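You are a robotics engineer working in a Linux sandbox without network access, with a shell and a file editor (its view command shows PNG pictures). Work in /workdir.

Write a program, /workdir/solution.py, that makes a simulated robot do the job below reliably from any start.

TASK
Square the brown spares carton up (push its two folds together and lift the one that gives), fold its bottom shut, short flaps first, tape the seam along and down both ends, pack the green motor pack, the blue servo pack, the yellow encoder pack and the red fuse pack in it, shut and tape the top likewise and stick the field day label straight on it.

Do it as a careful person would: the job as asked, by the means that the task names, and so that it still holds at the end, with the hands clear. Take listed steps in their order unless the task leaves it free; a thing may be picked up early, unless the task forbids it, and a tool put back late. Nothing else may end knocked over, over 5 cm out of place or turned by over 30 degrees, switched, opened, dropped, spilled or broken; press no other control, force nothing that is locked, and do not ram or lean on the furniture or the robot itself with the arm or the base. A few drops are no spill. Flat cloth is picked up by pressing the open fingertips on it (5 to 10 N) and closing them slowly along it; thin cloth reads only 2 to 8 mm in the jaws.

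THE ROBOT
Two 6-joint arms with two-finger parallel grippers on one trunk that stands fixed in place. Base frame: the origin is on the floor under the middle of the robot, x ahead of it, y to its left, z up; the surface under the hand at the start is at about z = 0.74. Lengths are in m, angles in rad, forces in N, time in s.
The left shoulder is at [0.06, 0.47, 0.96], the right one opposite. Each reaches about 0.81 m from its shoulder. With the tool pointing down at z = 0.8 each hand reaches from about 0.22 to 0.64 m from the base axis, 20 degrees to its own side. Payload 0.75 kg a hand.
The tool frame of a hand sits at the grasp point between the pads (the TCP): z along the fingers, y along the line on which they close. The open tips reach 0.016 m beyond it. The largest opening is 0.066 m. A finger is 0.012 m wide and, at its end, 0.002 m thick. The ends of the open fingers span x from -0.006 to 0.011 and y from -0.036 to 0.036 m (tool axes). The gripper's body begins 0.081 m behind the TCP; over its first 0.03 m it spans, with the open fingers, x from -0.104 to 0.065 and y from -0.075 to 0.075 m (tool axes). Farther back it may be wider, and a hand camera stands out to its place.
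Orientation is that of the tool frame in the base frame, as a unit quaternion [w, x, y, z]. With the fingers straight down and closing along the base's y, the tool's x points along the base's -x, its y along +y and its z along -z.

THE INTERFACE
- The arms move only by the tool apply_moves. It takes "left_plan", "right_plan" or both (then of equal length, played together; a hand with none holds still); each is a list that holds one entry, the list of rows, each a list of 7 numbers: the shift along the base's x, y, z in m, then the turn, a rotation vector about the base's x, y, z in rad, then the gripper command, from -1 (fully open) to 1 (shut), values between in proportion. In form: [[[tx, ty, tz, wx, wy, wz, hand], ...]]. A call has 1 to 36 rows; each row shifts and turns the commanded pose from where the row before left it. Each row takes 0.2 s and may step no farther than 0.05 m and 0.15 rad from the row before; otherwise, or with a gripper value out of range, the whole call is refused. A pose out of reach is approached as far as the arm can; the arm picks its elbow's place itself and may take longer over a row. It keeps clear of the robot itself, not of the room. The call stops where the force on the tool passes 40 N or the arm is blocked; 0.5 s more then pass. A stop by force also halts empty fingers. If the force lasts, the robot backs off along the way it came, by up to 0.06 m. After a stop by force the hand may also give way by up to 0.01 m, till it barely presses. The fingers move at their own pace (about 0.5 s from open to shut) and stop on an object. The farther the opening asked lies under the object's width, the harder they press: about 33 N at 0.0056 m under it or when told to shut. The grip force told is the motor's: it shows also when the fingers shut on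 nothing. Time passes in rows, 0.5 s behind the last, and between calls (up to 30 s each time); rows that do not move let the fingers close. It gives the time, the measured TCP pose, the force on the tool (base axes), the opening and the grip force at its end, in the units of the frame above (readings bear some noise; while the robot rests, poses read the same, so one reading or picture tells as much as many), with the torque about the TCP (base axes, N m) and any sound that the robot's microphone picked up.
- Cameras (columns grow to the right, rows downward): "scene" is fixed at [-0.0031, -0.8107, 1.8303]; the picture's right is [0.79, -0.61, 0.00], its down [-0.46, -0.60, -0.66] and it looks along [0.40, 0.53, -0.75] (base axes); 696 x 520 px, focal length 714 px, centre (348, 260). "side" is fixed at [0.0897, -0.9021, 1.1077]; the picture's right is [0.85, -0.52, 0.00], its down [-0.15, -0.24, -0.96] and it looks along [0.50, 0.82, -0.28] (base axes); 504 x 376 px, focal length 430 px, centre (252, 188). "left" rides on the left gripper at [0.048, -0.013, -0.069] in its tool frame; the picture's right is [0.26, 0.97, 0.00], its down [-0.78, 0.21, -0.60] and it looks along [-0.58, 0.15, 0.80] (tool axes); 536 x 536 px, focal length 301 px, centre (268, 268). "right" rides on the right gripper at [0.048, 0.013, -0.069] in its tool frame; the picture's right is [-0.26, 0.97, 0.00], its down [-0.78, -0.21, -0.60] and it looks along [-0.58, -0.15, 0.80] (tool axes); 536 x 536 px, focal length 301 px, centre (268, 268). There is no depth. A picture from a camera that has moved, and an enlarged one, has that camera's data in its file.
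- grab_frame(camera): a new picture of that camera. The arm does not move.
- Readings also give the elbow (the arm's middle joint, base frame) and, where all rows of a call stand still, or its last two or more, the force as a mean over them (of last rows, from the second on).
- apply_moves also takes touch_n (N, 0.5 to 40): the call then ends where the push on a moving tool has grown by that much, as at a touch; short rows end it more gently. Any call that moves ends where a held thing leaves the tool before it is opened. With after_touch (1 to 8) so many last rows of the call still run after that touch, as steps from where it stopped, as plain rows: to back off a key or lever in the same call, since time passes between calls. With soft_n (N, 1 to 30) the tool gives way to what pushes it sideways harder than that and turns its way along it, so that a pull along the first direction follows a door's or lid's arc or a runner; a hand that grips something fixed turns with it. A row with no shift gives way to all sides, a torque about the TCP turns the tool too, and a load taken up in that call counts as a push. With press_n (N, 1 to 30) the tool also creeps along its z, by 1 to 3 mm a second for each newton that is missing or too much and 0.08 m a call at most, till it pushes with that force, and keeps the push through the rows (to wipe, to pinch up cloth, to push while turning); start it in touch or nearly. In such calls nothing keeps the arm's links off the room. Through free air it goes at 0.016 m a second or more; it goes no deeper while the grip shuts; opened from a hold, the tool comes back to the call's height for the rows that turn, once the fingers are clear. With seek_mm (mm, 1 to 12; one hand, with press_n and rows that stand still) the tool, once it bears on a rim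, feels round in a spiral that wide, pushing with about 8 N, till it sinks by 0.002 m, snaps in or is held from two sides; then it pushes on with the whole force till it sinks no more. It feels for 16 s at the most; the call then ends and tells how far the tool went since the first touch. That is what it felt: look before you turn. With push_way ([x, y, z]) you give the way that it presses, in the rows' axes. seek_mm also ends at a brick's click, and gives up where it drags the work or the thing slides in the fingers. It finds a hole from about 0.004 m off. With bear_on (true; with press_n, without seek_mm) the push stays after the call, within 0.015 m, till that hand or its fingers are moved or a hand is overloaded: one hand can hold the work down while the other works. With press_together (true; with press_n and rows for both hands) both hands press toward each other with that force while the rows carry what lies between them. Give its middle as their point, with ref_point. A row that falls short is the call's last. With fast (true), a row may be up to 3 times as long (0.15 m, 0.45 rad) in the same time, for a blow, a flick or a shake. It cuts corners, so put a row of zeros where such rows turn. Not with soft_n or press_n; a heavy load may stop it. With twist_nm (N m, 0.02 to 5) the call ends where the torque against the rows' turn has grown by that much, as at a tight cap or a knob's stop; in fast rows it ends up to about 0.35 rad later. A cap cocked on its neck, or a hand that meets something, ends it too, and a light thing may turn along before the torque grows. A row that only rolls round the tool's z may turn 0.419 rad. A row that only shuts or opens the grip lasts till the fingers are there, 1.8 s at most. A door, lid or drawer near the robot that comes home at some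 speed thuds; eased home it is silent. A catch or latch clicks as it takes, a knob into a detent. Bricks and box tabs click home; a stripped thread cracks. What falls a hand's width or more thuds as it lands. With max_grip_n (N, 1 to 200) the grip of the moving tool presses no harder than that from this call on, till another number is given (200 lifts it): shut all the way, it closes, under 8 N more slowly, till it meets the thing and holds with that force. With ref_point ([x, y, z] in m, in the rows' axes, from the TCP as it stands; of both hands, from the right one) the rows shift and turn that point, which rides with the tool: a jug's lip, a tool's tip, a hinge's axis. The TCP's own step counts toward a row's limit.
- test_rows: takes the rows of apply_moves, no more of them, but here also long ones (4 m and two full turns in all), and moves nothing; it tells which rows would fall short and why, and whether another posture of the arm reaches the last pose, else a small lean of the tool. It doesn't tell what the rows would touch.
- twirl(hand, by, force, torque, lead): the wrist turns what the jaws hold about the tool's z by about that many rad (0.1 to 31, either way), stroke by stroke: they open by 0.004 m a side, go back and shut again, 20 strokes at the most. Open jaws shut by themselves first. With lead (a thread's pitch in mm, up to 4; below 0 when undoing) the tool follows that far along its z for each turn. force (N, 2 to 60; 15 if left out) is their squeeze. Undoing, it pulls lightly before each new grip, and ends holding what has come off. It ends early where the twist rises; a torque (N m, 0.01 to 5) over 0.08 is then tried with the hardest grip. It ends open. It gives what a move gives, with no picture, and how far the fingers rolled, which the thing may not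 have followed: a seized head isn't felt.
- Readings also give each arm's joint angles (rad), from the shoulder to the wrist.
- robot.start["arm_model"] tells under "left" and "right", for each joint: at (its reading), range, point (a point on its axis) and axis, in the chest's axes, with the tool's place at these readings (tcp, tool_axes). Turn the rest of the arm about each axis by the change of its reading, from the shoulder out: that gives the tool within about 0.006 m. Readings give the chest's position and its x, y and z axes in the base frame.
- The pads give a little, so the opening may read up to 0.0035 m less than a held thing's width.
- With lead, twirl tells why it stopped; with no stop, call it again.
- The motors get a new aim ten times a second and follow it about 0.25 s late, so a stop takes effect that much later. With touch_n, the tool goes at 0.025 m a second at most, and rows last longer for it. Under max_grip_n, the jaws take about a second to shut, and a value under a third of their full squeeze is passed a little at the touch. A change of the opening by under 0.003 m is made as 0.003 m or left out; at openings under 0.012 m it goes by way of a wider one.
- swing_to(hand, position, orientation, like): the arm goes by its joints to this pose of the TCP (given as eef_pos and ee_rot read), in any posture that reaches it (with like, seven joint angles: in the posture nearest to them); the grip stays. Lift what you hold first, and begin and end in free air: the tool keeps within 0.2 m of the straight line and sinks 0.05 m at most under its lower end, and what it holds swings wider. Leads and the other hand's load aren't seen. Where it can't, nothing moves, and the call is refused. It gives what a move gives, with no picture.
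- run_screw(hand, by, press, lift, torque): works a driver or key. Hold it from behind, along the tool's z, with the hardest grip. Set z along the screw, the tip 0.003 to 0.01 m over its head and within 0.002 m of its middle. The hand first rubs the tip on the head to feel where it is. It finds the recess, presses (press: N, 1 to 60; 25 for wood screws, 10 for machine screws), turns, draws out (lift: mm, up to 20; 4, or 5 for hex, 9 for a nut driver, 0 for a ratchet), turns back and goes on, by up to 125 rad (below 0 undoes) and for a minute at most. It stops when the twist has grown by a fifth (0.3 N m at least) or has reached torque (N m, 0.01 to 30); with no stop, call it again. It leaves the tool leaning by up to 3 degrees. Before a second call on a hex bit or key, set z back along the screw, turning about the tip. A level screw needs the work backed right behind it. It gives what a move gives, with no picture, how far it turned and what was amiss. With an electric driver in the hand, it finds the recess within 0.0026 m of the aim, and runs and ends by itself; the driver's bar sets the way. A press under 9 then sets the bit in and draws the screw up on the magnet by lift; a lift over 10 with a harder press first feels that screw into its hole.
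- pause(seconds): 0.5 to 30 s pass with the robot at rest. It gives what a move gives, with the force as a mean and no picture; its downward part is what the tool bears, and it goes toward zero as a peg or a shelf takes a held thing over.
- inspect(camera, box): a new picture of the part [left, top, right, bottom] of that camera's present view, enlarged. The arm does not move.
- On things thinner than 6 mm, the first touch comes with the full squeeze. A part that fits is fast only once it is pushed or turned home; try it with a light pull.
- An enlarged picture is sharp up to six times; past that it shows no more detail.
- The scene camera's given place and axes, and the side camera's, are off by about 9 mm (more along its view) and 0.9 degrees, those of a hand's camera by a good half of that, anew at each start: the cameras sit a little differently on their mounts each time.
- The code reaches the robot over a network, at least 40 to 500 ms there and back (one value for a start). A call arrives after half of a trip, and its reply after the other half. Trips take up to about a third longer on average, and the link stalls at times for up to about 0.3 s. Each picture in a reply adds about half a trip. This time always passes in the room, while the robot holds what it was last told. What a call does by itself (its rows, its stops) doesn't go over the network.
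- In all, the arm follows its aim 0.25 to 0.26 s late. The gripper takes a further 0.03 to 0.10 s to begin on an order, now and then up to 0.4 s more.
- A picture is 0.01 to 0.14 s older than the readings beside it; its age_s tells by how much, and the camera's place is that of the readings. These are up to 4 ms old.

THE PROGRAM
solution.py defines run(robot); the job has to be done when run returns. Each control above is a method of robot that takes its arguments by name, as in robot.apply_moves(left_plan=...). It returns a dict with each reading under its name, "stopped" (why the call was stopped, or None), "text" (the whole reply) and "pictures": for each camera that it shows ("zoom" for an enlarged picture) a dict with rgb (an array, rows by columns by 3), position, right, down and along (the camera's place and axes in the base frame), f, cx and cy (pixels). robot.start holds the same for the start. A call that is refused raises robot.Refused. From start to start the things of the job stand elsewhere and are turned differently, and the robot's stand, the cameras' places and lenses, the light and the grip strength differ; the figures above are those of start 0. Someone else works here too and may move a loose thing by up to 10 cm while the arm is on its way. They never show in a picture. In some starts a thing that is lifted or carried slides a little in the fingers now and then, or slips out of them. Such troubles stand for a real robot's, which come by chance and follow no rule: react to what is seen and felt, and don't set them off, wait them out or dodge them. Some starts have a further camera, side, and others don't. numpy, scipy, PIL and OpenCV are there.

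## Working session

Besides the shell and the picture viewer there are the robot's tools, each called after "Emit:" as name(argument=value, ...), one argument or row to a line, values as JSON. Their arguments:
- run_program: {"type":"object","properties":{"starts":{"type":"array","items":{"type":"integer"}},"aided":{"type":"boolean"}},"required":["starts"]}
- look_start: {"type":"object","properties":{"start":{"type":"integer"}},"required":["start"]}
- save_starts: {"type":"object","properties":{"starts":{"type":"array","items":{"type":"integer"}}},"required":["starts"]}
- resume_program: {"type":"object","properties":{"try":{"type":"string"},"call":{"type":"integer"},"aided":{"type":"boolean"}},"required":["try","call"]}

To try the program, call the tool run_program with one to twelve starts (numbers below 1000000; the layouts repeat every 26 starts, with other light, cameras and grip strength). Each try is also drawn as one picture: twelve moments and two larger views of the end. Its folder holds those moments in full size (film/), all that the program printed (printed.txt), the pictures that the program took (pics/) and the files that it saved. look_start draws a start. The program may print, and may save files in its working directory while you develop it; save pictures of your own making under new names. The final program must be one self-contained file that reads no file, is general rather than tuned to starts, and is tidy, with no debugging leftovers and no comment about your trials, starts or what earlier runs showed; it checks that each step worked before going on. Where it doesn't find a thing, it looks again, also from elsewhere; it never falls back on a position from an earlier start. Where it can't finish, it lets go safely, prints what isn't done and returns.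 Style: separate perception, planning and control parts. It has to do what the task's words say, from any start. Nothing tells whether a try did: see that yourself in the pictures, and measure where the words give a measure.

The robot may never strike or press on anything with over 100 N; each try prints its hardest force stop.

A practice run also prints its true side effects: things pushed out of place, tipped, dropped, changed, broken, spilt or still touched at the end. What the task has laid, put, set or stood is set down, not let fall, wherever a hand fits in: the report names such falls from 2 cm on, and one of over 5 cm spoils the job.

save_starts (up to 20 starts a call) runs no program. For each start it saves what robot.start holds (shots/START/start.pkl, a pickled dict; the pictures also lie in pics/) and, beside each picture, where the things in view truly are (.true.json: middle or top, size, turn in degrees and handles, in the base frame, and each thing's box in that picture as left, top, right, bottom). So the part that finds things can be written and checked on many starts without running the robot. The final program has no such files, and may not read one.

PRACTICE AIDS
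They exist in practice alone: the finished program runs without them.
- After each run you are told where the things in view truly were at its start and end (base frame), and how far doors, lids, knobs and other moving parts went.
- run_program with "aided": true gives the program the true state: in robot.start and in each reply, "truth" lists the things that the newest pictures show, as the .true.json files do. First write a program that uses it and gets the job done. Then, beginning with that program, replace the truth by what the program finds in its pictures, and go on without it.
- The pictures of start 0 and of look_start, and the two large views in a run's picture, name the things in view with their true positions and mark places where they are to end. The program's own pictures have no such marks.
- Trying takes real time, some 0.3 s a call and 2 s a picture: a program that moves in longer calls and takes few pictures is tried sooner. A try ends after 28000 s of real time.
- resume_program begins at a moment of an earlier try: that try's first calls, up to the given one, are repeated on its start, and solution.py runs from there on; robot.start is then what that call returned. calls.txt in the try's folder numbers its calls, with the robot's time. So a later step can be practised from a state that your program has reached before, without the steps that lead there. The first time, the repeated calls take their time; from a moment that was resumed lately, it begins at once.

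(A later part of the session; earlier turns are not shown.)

```bash
cd /workdir; ls; wc -l src/*.py; cat mk.sh; cat src/a_geom.py
```

```text
__pycache__
ba1.py
ba2.py
ba3.py
ba4.py
cal
dry.py
exp
fit2.py
fit3.py
fit4.py
fitk.py
ft.py
ft2.py
ft3.py
ft4.py
k2.py
k3.py
k4.py
k5.py
kin.py
lay.py
lib.py
mk.sh
mont.py
pics
runs
shots
sm.sh
solution.py
src
src_exp
src_old
start0
summ.py
t1.py
t10.py
t11.py
t12.py
t13.py
t14.py
t15.py
t16.py
t17.py
t18.py
t2.py
t3.py
t4.py
t5.py
t6.py
t7.py
t8.py
t9.py
t_ik.py
v
  239 src/a_geom.py
  150 src/b_things.py
  154 src/c_view.py
  313 src/d_see.py
  259 src/e_moves.py
  380 src/f_plan.py
  187 src/g_rig.py
  133 src/y_dev.py
 1815 total
#!/bin/bash
# mk.sh exp/file.py : dev build
cd /workdir; cat src/[a-x]_*.py src/y_dev.py $1 > solution.py; python3 -m py_compile solution.py
import collections
import copy
import functools
import heapq
import itertools
import math

import cv2
import numpy as np
from scipy.spatial import cKDTree
from scipy.spatial.transform import Rotation


class Trouble(Exception):
    """A step could not be done or did not pass its check."""


# ======================================================================
# Geometry
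# ======================================================================

X, Y, Z = np.eye(3)
SIDES = ("left", "right")
SIGN = {"left": 1, "right": -1}
OTHER = {"left": "right", "right": "left"}
rad = math.radians


def vec(*values):
    return np.array(values, float)


def norm(v):
    return math.hypot(*v)


def unit(v):
    return np.asarray(v, float) / norm(v)


def cross(a, b):
    return vec(a[1] * b[2] - a[2] * b[1], a[2] * b[0] - a[0] * b[2], a[0] * b[1] - a[1] * b[0])


def from_rotvec(w):
    return cv2.Rodrigues(np.array(w, float))[0]


def to_rotvec(R):
    return cv2.Rodrigues(R)[0].ravel()


def turn(axis, angle):
    return from_rotvec(unit(axis) * angle)


def wrap(angle, period=2 * math.pi):
    return (angle + period / 2) % period - period / 2


def heading(angle):
    return vec(math.cos(angle), math.sin(angle), 0.0)


def bearing(v):
    return math.atan2(v[1], v[0])


def axes_zy(z, y):
    """The rotation with this z axis whose y axis lies nearest to y."""
    z = unit(z)
    y = unit(np.asarray(y, float) - z * np.dot(y, z))
    return np.array([cross(y, z), y, z]).T


def axes_zx(z, x):
    """The rotation with this z axis whose x axis lies nearest to x."""
    return axes_zy(z, cross(z, x))


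class Pose:
    """A rigid frame: origin p and axes R. As a goal for a hand it may carry a force and a moment to exert."""

    def __init__(self, p=(0, 0, 0), R=None, load=None):
        self.p = np.array(p, float)
        self.R = np.eye(3) if R is None else np.array(R, float)
        self.load = np.zeros(6) if load is None else load

    def __mul__(self, other):
        return Pose(self.p + self.R @ other.p, self.R @ other.R)

    def __call__(self, points):
        return np.asarray(points, float) @ self.R.T + self.p

    def inv(self):
        return Pose(-self.R.T @ self.p, self.R.T)

    def shifted(self, d):
        return Pose(self.p + d, self.R, self.load)

    def pushing(self, force, point=None):
        arm = np.zeros(3) if point is None else point - self.p
        return Pose(self.p, self.R, self.load + vec(*force, *cross(arm, force)))

    def slack(self):
        return Pose(self.p, self.R)

    def turned(self, R, about=None):
        about = self.p if about is None else about
        return Pose(about + R @ (self.p - about), R @ self.R)

    def toward(self, other, s):
        w = to_rotvec(other.R @ self.R.T)
        return Pose(self.p + s * (other.p - self.p), from_rotvec(s * w) @ self.R,
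                    self.load + s * (other.load - self.load))

    def gap(self, other):
        return norm(other.p - self.p), norm(to_rotvec(other.R @ self.R.T))

    @property
    def yaw(self):
        return bearing(self.R[:, 0])


def flat_pose(x, y, z, yaw):
    return Pose((x, y, z), turn(Z, yaw))


def along(path, step=0.03, angle=0.25):
    """Near poses along the straight lines between a path's waypoints."""
    poses = [path[0]]
    for a, b in zip(path, path[1:]):
        count = 1 + int(max(np.divide(a.gap(b), (step, angle))))
        poses += [a.toward(b, k / count) for k in range(1, count)] + [b]
    return poses


# How the soft joints behave, from the shoulder to the wrist.
JOINT_STIFFNESS = vec(75, 190, 150, 44, 42, 10)  # N m/rad
JOINT_FRICTION = vec(2.5, 11, 8, 3.5, 4, 4) / 1000  # rad that a moving joint trails by
JOINT_SAG = vec(0, 2.7, 2.7, 10, 6, 2) / 1000  # rad for each N m of the arm's own weight


class ArmModel:
    """Kinematics of one arm, from the joint axes that the robot reports."""

    def __init__(self, model, chest):
        used = [i for i, a in enumerate(model["axis"]) if norm(a) > 0.5]
        self.used = used
        self.at = np.array(model["at"])[used]
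        self.limits = np.array(model["range"])[used]
        self.points = np.array(model["point"])[used] + chest
        self.axes = np.array([unit(model["axis"][i]) for i in used])
        axes = np.array(model["tool_axes"]).T
        self.tool = Pose(np.array(model["tcp"]) + chest, axes_zy(axes[:, 2], axes[:, 1]))
        self.shoulder = self.points[1]
        self.upper = norm(self.points[2] - self.points[1])
        self.fore = norm(self.points[4] - self.points[2])
        self.hand = norm(self.tool.p - self.points[4])
        self.zero, points, axes = self.chain(np.zeros(6))
        self.senses = np.sign(axes[[0, 3, 5], 2]).tolist()
        rise = points[2] - self.shoulder
        self.crook = math.atan2(rise[0], rise[2])

    def chain(self, q):
        """The tool's pose, a point on each joint's axis, and the axes."""
        move, points, axes = Pose(), [], []
        for point, axis, change in zip(self.points, self.axes, q - self.at):
            points.append(move(point))
            axes.append(move.R @ axis)
            R = from_rotvec(axis * change)
            move = move * Pose(point - R @ point, R)
        return move * self.tool, np.array(points), np.array(axes)

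    def solve(self, pose):
        """Both wrist postures that reach the pose with the elbow up; limits are not applied."""
        d = pose.p - self.hand * pose.R[:, 2] - self.shoulder
        reach = norm(d)
        if not 0.1 < reach < self.upper + self.fore - 1e-4:
            return []
        lift = math.acos((self.upper ** 2 + reach ** 2 - self.fore ** 2) / (2 * self.upper * reach))
        drop = math.acos((self.fore ** 2 + reach ** 2 - self.upper ** 2) / (2 * self.fore * reach))
        slope, swing = math.asin(d[2] / reach), bearing(d)
        q2 = math.pi / 2 - self.crook - slope - lift
        q3 = math.pi / 2 - (slope - drop) - q2
        rest = (turn(Z, swing) @ turn(Y, q2 + q3)).T @ pose.R @ self.zero.R.T
        bend = math.acos(min(1.0, max(-1.0, rest[2, 2])))
        first, last = math.atan2(rest[1, 2], rest[0, 2]), math.atan2(rest[2, 1], -rest[2, 0])
        s1, s4, s6 = self.senses
        return [vec(s1 * swing, q2, q3, s4 * wrap(first + flip), sign * bend, s6 * wrap(last + flip))
                for flip, sign in ((0.0, 1), (math.pi, -1))]

    def elbows(self, wrists):
        """Where the elbow is for each of these places of the wrist."""
        reach = np.linalg.norm(wrists - self.shoulder, axis=1, keepdims=True)
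        way = (wrists - self.shoulder) / reach
        up = (Z - way * way[:, 2:]) / np.sqrt(1 - way[:, 2:] ** 2)
        ahead = (self.upper ** 2 + reach ** 2 - self.fore ** 2) / (2 * reach)
        return self.shoulder + ahead * way + np.sqrt(np.maximum(self.upper ** 2 - ahead ** 2, 0)) * up

    def room(self, q):
        """How far (rad) the nearest joint is from its limit."""
        return float(min((q - self.limits[:, 0]).min(), (self.limits[:, 1] - q).min()))

    def follow(self, poses, q):
        """Joint angles along a run of near poses, starting from q; None where one is out of reach."""
        track = []
        for pose in poses:
            options = [q + wrap(s - q) for s in self.solve(pose)]
            if not options:
                return None
            q = min(options, key=lambda s: np.abs(s - q).max())
            track.append(q)
        return np.array(track)

    def rate(self, path, now=None):
        """The best wrist posture for a path: its margin (1 is ample, under 0 fails) and its first joint angles."""
        slack = self.upper + self.fore - max(norm(p.p - self.hand * p.R[:, 2] - self.shoulder) for p in path)
        if slack < 0.005:
            return -1.0 + slack, None
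        poses, best = along(path, 0.05), (False, -1.0, None)
        for first in self.solve(poses[0]):
            track = self.follow(poses, first)
            if track is not None:
                margin = min((self.room(track) - 0.08) / 0.2, (np.abs(track[:, 4]).min() - 0.1) / 0.2,
                             (slack - 0.005) / 0.025)
                kept = now is not None and margin > 0.3 and now[4] * first[4] > 0
                best = max(best, (kept, margin, first), key=lambda option: option[:2])
        return best[1:]

    def give(self, q, load):
        """How far beyond q the joints have to aim to bear the arm's weight and exert the load."""
        tool, points, axes = self.chain(q)
        weight = np.zeros(6)
        for mass, centre, n in ((0.8, points[1:3].mean(0), 2), (0.75, points[[2, 4]].mean(0), 3),
                                (0.75, points[4] + 0.09 * tool.R[:, 2], 6)):
            weight[:n] += (np.cross(centre - points[:n], -9.81 * mass * Z) * axes[:n]).sum(1)
        torque = ((np.cross(tool.p - points, load[:3]) + load[3:]) * axes).sum(1)
        return torque / JOINT_STIFFNESS - JOINT_SAG * weight
```

```bash
cd /workdir; cat src/b_things.py; cat src/e_moves.py
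```

```text
# ======================================================================
# The things of the job
# ======================================================================

TABLE = 0.74


class Block:
    """A box with its middle at a pose."""

    SIGNS = np.array(list(itertools.product((-0.5, 0.5), repeat=3)))

    def __init__(self, pose, size):
        self.pose, self.size = pose, np.array(size, float)

    @classmethod
    def spanning(cls, frame, *ranges):
        return cls(frame * Pose(np.mean(ranges, 1)), np.ptp(ranges, 1))

    def corners(self):
        return self.pose(self.SIGNS * self.size)

    def blocks(self):
        return [self]

    def surface(self):
        """Points all over its faces."""
        steps = np.stack(np.meshgrid(*(np.linspace(-0.5, 0.5, 2 + int(s / 0.035)) for s in self.size)), -1)
        return self.pose(steps[np.abs(steps).max(-1) == 0.5] * self.size)

    def spun(self, quarters):
        """The same box, with its frame turned about z."""
        return Block(self.pose * flat_pose(0, 0, 0, quarters * math.pi / 2), self.size[[quarters % 2, 1 - quarters % 2, 2]])

    def distance(self, points):
        """How far points are outside the box; negative inside."""
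        beyond = np.abs(self.pose.inv()(points)) - self.size / 2
        return np.linalg.norm(np.maximum(beyond, 0), axis=-1) + np.minimum(beyond.max(-1), 0)


def standing_on(level, size, x, y, yaw):
    return Block(flat_pose(x, y, level + size[2] / 2, yaw), size)


def drum(frame, x, y, radius, low, high):
    """Points round an upright cylinder."""
    return frame([vec(x, y, z) + radius * heading(k * math.pi / 12) for k in range(24) for z in (low, high)])


PACKS = {"green": (0.096, 0.042, 0.040), "blue": (0.062, 0.046, 0.034),
         "yellow": (0.054, 0.048, 0.038), "red": (0.066, 0.038, 0.024)}

# The carton: its walls between the creases, and its flaps. The short flaps hinge a little nearer the middle.
LONG, SHORT, TALL, FLAP, BOARD = 0.22, 0.15, 0.102, 0.075, 0.0035
INSET = 0.004
FLAT = 0.03  # the angle of the short walls as it comes
END, SIDE = LONG / 2 + BOARD, SHORT / 2 + BOARD  # from the standing carton's middle to its outer faces


class Sleeve:
    """The lying carton, with its short walls raised by an angle.

    Its frame is on the table under the long wall that lies on it: x runs to the fold that lifts, y to the top end.
    """

    def __init__(self, frame, angle=FLAT):
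        self.frame, self.angle = frame, angle
        self.rise = SHORT * vec(math.cos(angle), 0, math.sin(angle))
        self.middle = frame * Pose(X * self.rise[0] / 2)

    @classmethod
    def flat(cls, x, y, yaw):
        return cls(flat_pose(x, y, TABLE, yaw) * Pose(-X * SHORT / 2))

    def pieces(self):
        """The corners of its walls and of its flaps."""
        half = LONG / 2 + BOARD * math.sin(self.angle)
        return [self.frame([vec(x, y, z) + k * self.rise for x in (-length, length) for y in (-width, width)
                            for z in (0, 2 * BOARD + 0.001) for k in (0, 1)])
                for length, width in ((half, TALL / 2), (half - 0.003, TALL / 2 + FLAP - 0.001))]

    def blocks(self):
        length, width = END + abs(self.rise[0]) / 2, TALL / 2 + FLAP
        return [Block.spanning(self.middle, (-length, length), (-width, width), (0, self.rise[2] + 2 * BOARD))]


class Carton:
    """The standing carton. Its frame is on the table under its middle: x across the seam, y along it.

    The upper flaps' angles (0 upright, a quarter turn shut) are those at +y, -y, +x and -x.
    """

    def __init__(self, frame, inverted, flaps):
        self.frame, self.inverted, self.flaps = frame, inverted, np.array(flaps, float)
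        self.hinge = TALL + (FLAP if inverted else BOARD / 2)
        self.top = self.hinge + BOARD / 2

    def moved(self, frame):
        return Carton(frame, self.inverted, self.flaps)

    def folded(self, *degrees):
        return Carton(self.frame, self.inverted, np.radians(degrees))

    def blocks(self):
        parts = [Block.spanning(self.frame, (-SIDE, SIDE), (-END, END), (0, self.hinge))]
        for k, angle in enumerate(self.flaps):
            reach, width, height = (END, SHORT, self.hinge - INSET) if k < 2 else (SIDE, LONG, self.hinge)
            hinge = (self.frame * flat_pose(0, 0, height, rad((90, -90, 0, 180)[k]))
                     * Pose((reach - BOARD / 2, 0, 0), turn(Y, -angle)))
            parts.append(Block.spanning(hinge, (-BOARD / 2, BOARD / 2), (-width / 2, width / 2), (0, FLAP)))
        return parts

    def pieces(self):
        return [block.corners() for block in self.blocks()]


# The tape gun in its own frame, as it lies: x from the handle to the roller, z up along the roll's axis.
GUN_LEVEL = 0.029
GUN_WEIGHT, GUN_BALANCE = 4.5, vec(0.025, 0.005, 0)
GUN_HUB = vec(0.0345, 0.008, 0)
GUN_ROLLER, ROLLER_RADIUS = vec(0.1415, -0.0505, 0), 0.012


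class Gun:
    def __init__(self, frame):
        self.frame = frame
        self.handle = Block.spanning(frame, (-0.153, -0.027), (-0.0265, -0.008), (-0.017, 0.017))

    def blocks(self):
        return [self.handle, Block.spanning(self.frame, (-0.03, 0.088), (-0.046, 0.062), (-0.029, 0.029)),
                Block.spanning(self.frame, (0.08, 0.154), (-0.063, -0.02), (-0.029, 0.029))]

    def red_parts(self):
        return [drum(self.frame, *GUN_HUB[:2], 0.0365, 0.026, 0.027), self.handle.corners()]


# The label in its own frame: x runs from its free end to the end that sticks on the feeder.
LABEL = (0.093, 0.062, 0.0)
FEEDER_HEIGHT = 0.075


class Feeder:
    def __init__(self, frame):
        self.frame = frame  # that of the label which it offers

    def blocks(self):
        return [Block.spanning(self.frame, (-0.022, 0.096), (-0.045, 0.045), (-FEEDER_HEIGHT, 0)),
                Block(self.frame, LABEL)]


# ======================================================================
# Planning: the paths on which the hands work on the things. Angles given as plain numbers are in degrees.
# ======================================================================

MAX_GAP = 0.066
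TIP = vec(0.0025, 0, 0.016)  # the point between the fingertips, in the tool frame
CAMERA, CAMERA_AIM = vec(0.048, 0, -0.069), 31  # where a hand's camera sits, and how far off the tool's z it sees best


def tip_at(R, point):
    return Pose(point - R @ TIP, R)


def lean(toward, tilt):
    """The tool's axes when it leans back from upright toward a direction; the jaws close across that direction."""
    way, c, s = heading(bearing(toward)), math.cos(rad(tilt)), math.sin(rad(tilt))
    return axes_zx(-s * way - c * Z, c * way - s * Z)


def watching(target, toward, distance, slant):
    """The pose from which a hand's camera looks at a target, standing off toward a direction."""
    eye = target - distance * lean(toward, slant)[:, 2]
    R = lean(toward, slant - CAMERA_AIM)
    return Pose(eye - R @ CAMERA, R)


# For the left hand (the right one mirrors it): its place, the point of the table that it points at, and its roll.
SURVEY = (((0.36, 0.34, 1.08), (0.38, 0.33), 0), ((0.25, 0.35, 1.05), (0.45, 0.3), -30),
          ((0.3, 0.2, 1.15), (0.58, 0), 0), ((0.36, 0.14, 1.12), (0.42, -0.12), 0),
          ((0.4, 0.18, 1.1), (0.4, 0.14), 0), ((0.5, 0.22, 0.98), (0.56, 0.08), 0),
          ((0.5, 0.32, 1.0), (0.42, 0.12), -70), ((0.42, 0.12, 0.95), (0.44, 0.05), -110),
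          ((0.34, 0.13, 0.97), (0.5, 0.16), -60), ((0.28, 0.28, 0.96), (0.44, 0.15), 70),
          ((0.44, 0.15, 1.0), (0.38, 0.1), 100), ((0.46, 0.4, 1.04), (0.45, 0.2), 120),
          ((0.36, 0.55, 1.08), (0.44, 0.58), 20), ((0.45, 0.58, 1.06), (0.45, 0.6), -60))


def surveying(side, shoulder):
    """Poses from which a hand's camera sees the table from many sides; the two hands keep out of each other's way."""
    poses, mirror = [], vec(1, SIGN[side], 1)
    for place, target, roll in SURVEY[::SIGN[side]]:
        way = mirror * (vec(*target, TABLE) - place)
        poses.append(Pose(mirror * place, turn(way, SIGN[side] * rad(roll))
                          @ axes_zx(way, (shoulder - mirror * place) * (1, 1, 0))))
    return poses


def dragging(start, goal, spot, shoulder, tilt, force=14):
    """Fingertips pressed on a spot of the flat carton take it from one place to another."""
    frames = [start.middle.toward(goal.middle, k) for k in np.linspace(0, 1, 5)]
    toward = frames[2].inv()(shoulder) - spot
    poses = [frame * tip_at(lean(toward, tilt), spot + Z * 0.009) for frame in frames]
    pulls = [0.4 * force * unit(b.p - a.p + 1e-6) for a, b in zip(poses, poses[1:])]
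    return ([poses[0].shifted(Z * 0.09), poses[0].shifted(Z * 0.012), poses[0].pushing(-Z * force)]
            + [pose.pushing(pull - Z * force) for pose, pull in zip(poses[1:], pulls)]
            + [poses[-1].shifted(Z * 0.012), poses[-1].shifted(Z * 0.09)])


def at_fold(frame, side, x, z, tilt=40, inward=0.0, down=0.0):
    """Shut fingers that point at one of the lying carton's two outer folds."""
    way = SIGN[side] * frame.R[:, 0]
    R = axes_zy(way * math.tan(rad(tilt)) - Z, -frame.R[:, 0])
    return tip_at(R, frame((x, 0, z))).pushing(inward * way - down * Z)


def at_rising_fold(frame, angle, inward=0.0, down=0.0, inside=0.0, above=0.0):
    x, z = vec(LONG / 2 - inside, 0.005 + above) + SHORT * heading(rad(angle))[:2]
    return at_fold(frame, "right", x, z, 40 - 0.3 * min(angle, 60), inward, down)


FOLD_PUSH = ((2, 14), (8, 14), (15, 10), (30, 6), (50, 4), (70, 3), (90, 3))  # angle and force as the fold rises
OVERBEND = 138


def squaring(frame):
    """The outline of both hands' moves in squaring the carton up."""
    return {"left": [at_fold(frame, "left", x, z) for x, z in ((-0.135, 0.1), (-0.13, 0.004), (-0.11, 0.004))],
            "right": [at_fold(frame, "right", 0.28, 0.1), at_fold(frame, "right", 0.28, 0.004)]
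            + [at_rising_fold(frame, angle) for angle in (2, 30, 60, 90, 115, OVERBEND)]}


def clamp_axis(carton):
    """The line on which both hands hold the carton between them: the y axis of this frame."""
    if isinstance(carton, Sleeve):
        return carton.middle * flat_pose(0, 0, carton.rise[2] / 2 + BOARD, math.pi / 2)
    return carton.frame.shifted(Z * (0.095 if carton.inverted else 0.084))


def fork(side, axis, roll, out=0.0, force=0.0):
    """Parted fingertips on one end of the carton; the y axis of the frame runs from hand to hand."""
    way = SIGN[side] * axis.R[:, 1]
    R = turn(axis.R[:, 1], rad(roll)) @ lean(way, 90 - 10 * math.cos(rad(roll)))
    return tip_at(R, axis.p + way * (END + out)).pushing(-force * way)


def carrying(side, start, goal, first, roll, force=8):
    """One hand's part in moving the carton between both hands, rolling it over on the way or else sliding it."""
    ends = [Pose((*end.p[:2], TABLE + 0.16), end.R) if roll else end for end in (start, goal)]
    return ([fork(side, start, first, 0.04).shifted(Z * 0.17), fork(side, start, first, 0.025),
             fork(side, start, first, 0.003), fork(side, start, first, 0, force)]
            + [fork(side, ends[0].toward(ends[1], k), first + k * roll, 0, force) for k in np.linspace(0, 1, 9)]
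            + [fork(side, goal.shifted(-Z * 0.002), first + roll, 0, force), fork(side, goal, first + roll, 0.025),
               fork(side, goal, first + roll, 0.04).shifted(Z * 0.17)])


def on_flap(carton, way, angle, radius, off, shift=0.0):
    """A point by the flap that hinges toward a direction: so far from the hinge and off its outer face; and its normal."""
    short = abs(way @ carton.frame.R[:, 1]) > 0.5
    hinge = carton.frame((0, shift, carton.hinge - INSET * short)) + way * ((END if short else SIDE) - BOARD / 2)
    c, s = math.cos(rad(angle)), math.sin(rad(angle))
    normal = c * way + s * Z
    return hinge + radius * (c * Z - s * way) + off * normal, normal


# The moves on the flaps give three paths: the way in, the work, and the way out. The hand leans by so much more than usual.


def folding_short(carton, side, more):
    """Bends a short flap far into the carton, so that it stays down."""
    way = SIGN[side] * carton.frame.R[:, 1]
    R, first = lean(way, 30 + more), min(math.degrees(carton.flaps[SIDES.index(side)]), 0) - 20

    def pose(angle, force=0.0):
        point, normal = on_flap(carton, way, angle, np.interp(angle, (0, 40), (0.056, 0.036)), 0.005)
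        return tip_at(R, point).pushing(-force * normal)

    return ([pose(first).shifted(Z * 0.08), pose(first)],
            [pose(angle, np.interp(angle, (0, 53), (0, 8))) for angle in np.linspace(0, 153, 10)],
            [pose(100), pose(55), pose(55).shifted(Z * 0.09)])


def folding_long(carton, side, more):
    """Folds a long flap down: the left hand the far one, the right hand the near one."""
    way = SIGN[side] * carton.frame.R[:, 0]
    R = lean(SIGN[side] * carton.frame.R[:, 1], 45 + 10 * SIGN[side] + more)
    first = min(math.degrees(carton.flaps[2 + SIDES.index(side)]), 0) - 15

    def pose(angle, force=0.0):
        edge, _ = on_flap(carton, way, angle, FLAP, 0, 0.05 - SIGN[side] * 0.012)
        c, s = math.cos(rad(max(angle, 0))), math.sin(rad(max(angle, 0)))
        return tip_at(R, edge + (0.017 * s + 0.01 * c) * way + (0.006 * s - 0.017 * c) * Z).pushing(
            -force * (c * way + s * Z))

    start = pose(first).shifted(way * 0.01)
    return ([start.shifted(Z * 0.07), start],
            [pose(angle, np.interp(angle, (-50, 30), (0, 6))) for angle in np.linspace(first, 90, 10)],
            [pose(70), pose(30), pose(30).shifted(Z * 0.06)])


def spreading(carton, side, more):
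    """Bends a long flap outward, so that a hand fits into the carton."""
    way = SIGN[side] * carton.frame.R[:, 0]
    R = lean(SIGN[side] * carton.frame.R[:, 1], 35 + 10 * SIGN[side] + more)

    def pose(angle, force=0.0):
        point, normal = on_flap(carton, way, -angle, 0.056, -0.004, 0.07)
        return tip_at(R, point).pushing(force * normal)

    start = pose(-max(math.degrees(carton.flaps[2 + SIDES.index(side)]), 0)).shifted(-way * 0.015)
    return ([start.shifted(Z * 0.07), start],
            [pose(angle, np.interp(angle, (0, 53), (0, 6))) for angle in np.linspace(0, 108, 8)],
            [pose(70), pose(40), pose(40).shifted(Z * 0.08)])


def holding_flaps(carton):
    """The open left fingers press both long flaps flat."""
    pose = carton.frame * tip_at(lean(heading(rad(75)), 55), vec(0, 0.04, carton.top + 0.004))
    return [pose.shifted(Z * 0.12), pose.shifted(Z * 0.05), pose.pushing(-Z * 15)]


def holding_aside(carton):
    """The shut left fingers keep the far flap down, beside the tape's way."""
    pose = carton.frame * tip_at(lean(heading(rad(52)), 62), vec(0.058, 0.05, carton.top + 0.003))
    return [pose.shifted(Z * 0.035), pose.shifted(Z * 0.003), pose.pushing(-Z * 14)]


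GUN_GRIP = Pose((-0.037, -0.018, -0.008), lean(-X, 31))  # the right hand's pose in the gun's frame

# The roller's way over the carton: its place along the seam and over the top, the gun's slope, and the forces with
# which it presses along the seam and down. The hand rests between these runs.
NEAR, FAR = -END - ROLLER_RADIUS, END + ROLLER_RADIUS
TAPE_RUNS = (
    ((NEAR - 0.03, 0.04, 60, 0, 0), (NEAR - 0.015, -0.055, 60, 0, 0)),
    ((NEAR, -0.055, 60, 0, 0), (NEAR, -0.055, 60, 5, 0), (NEAR, -0.015, 60, 5, 0), (NEAR, 0, 60, 2, -2),
     (NEAR + 0.004, 0.02, 60, 0, -2), (0.015 - END, 0.02, 60, 1, 0), (0.018 - END, ROLLER_RADIUS, 60, 0, 8),
     (-0.05, ROLLER_RADIUS, 60, 0, 8)),
    ((0.04, ROLLER_RADIUS, 45, 0, 8), (0.098, ROLLER_RADIUS, 30, 0, 8), (0.108, ROLLER_RADIUS, 25, 0, 4),
     (END + 0.003, 0.011, 25, 0, 1), (FAR + 0.008, 0.004, 25, 0, 0), (FAR + 0.008, -0.008, 25, 0, 0)),
    ((FAR, -0.008, 25, -4, 0), (FAR, -0.05, 25, -4, 0), (FAR, -0.056, 55, -3, 0), (FAR + 0.01, -0.065, 55, 0, 0),
     (FAR + 0.025, -0.05, 55, 0, 0)),
    ((FAR + 0.028, 0.03, 55, 0, 0), (0.05, 0.07, 60, 0, 0), (-0.15, 0.06, 60, 0, 0)))


def taping(carton, grip):
    """The right hand's paths for the runs of a taping."""
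    seam = carton.frame.R[:, 1]

    def pose(place, height, slope, forward, down):
        roller, (c, s, _) = carton.frame((0, place, carton.top + height)), heading(rad(slope))
        R = axes_zx(-carton.frame.R[:, 0], -c * seam - s * Z)
        return (Pose(roller - R @ GUN_ROLLER, R) * grip).pushing(forward * seam - down * Z, roller)

    return [[pose(*point) for point in run] for run in TAPE_RUNS]


def pack_grip(size, tilt=8, sideways=0):
    """The hand's pose in a pack's frame: the jaws close along its y, and the hand leans toward its x."""
    return tip_at(turn(X, rad(sideways)) @ lean(X, tilt), Z * (size[2] / 2 - 0.016))


# Where the packs go, in the middle of the carton where the short flaps pass them: across the seam, and on what.
LAYOUT = {"green": (0.029, None), "blue": (-0.031, None), "yellow": (-0.033, "blue"), "red": (0.036, "green")}


def stowed(carton, name, sizes):
    """A pack's frame as the hand lets go of it in the carton, and as it then lies.

    On the floor a pack lies along the seam and goes in tilted, for the hand to clear the wall; on top it lies across.
    """
    across, below = LAYOUT[name]
    size, level = sizes[name], 2 * BOARD + (sizes[below][2] if below else 0)
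    lying = carton.frame * flat_pose(across, 0, level + size[2] / 2, rad(180 if below else -90))
    tilt = 0.0 if below else math.copysign(rad(10), across)
    return lying.turned(turn(carton.frame.R[:, 1], -tilt)).shifted(Z * abs(tilt) * size[1] / 2), lying


def descent(pose, height=0.09):
    """The way down to a pose along the tool's own axis."""
    return [pose.shifted(-pose.R[:, 2] * height), pose.shifted(-pose.R[:, 2] * 0.03), pose]


def label_grip(pitch, flip, skew=0):
    """The hand's pose in the label's frame as it pinches the free end."""
    R = turn(Z, rad(skew)) @ axes_zx(vec(1, 0, -math.tan(rad(pitch))), flip * Y)
    return tip_at(R, vec(0.018 - LABEL[0] / 2, 0, -0.003))


def peeling(label, grip):
    """To the label's free end, and away with it."""
    pose, back = label * grip, -unit(label.R @ grip.R[:, 2] * (1, 1, 0))
    return ([pose.shifted(0.05 * back + 0.1 * Z), pose.shifted(0.04 * back), pose],
            [pose.shifted(label.R @ vec(-x, 0, z)) for x, z in ((0.03, 0.015), (0.08, 0.06), (0.08, 0.14))])


def laying(place, flip, skew):
    """Lowers the hanging label so that its far end lands first; then the fingers draw off its free end."""
    R = label_grip(35, flip, skew).R

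    def pose(height, back=0.0):
        return place * tip_at(R, vec(LABEL[0] / 2 - math.sqrt(0.075 ** 2 - min(height, 0.05) ** 2) - back, 0, height))

    return ([pose(0.1), pose(0.055), pose(0.03), pose(0.004)], [pose(0.006, 0.02), pose(0.015, 0.05), pose(0.08, 0.09)])


def dabbing(place, x, tilt):
    """Parted fingertips press the label on, leaning toward its far end."""
    pose = place * tip_at(lean(X, tilt), X * x)
    return [pose.shifted(Z * 0.015), pose.pushing(-Z * 8), pose.shifted(Z * 0.015)]
```

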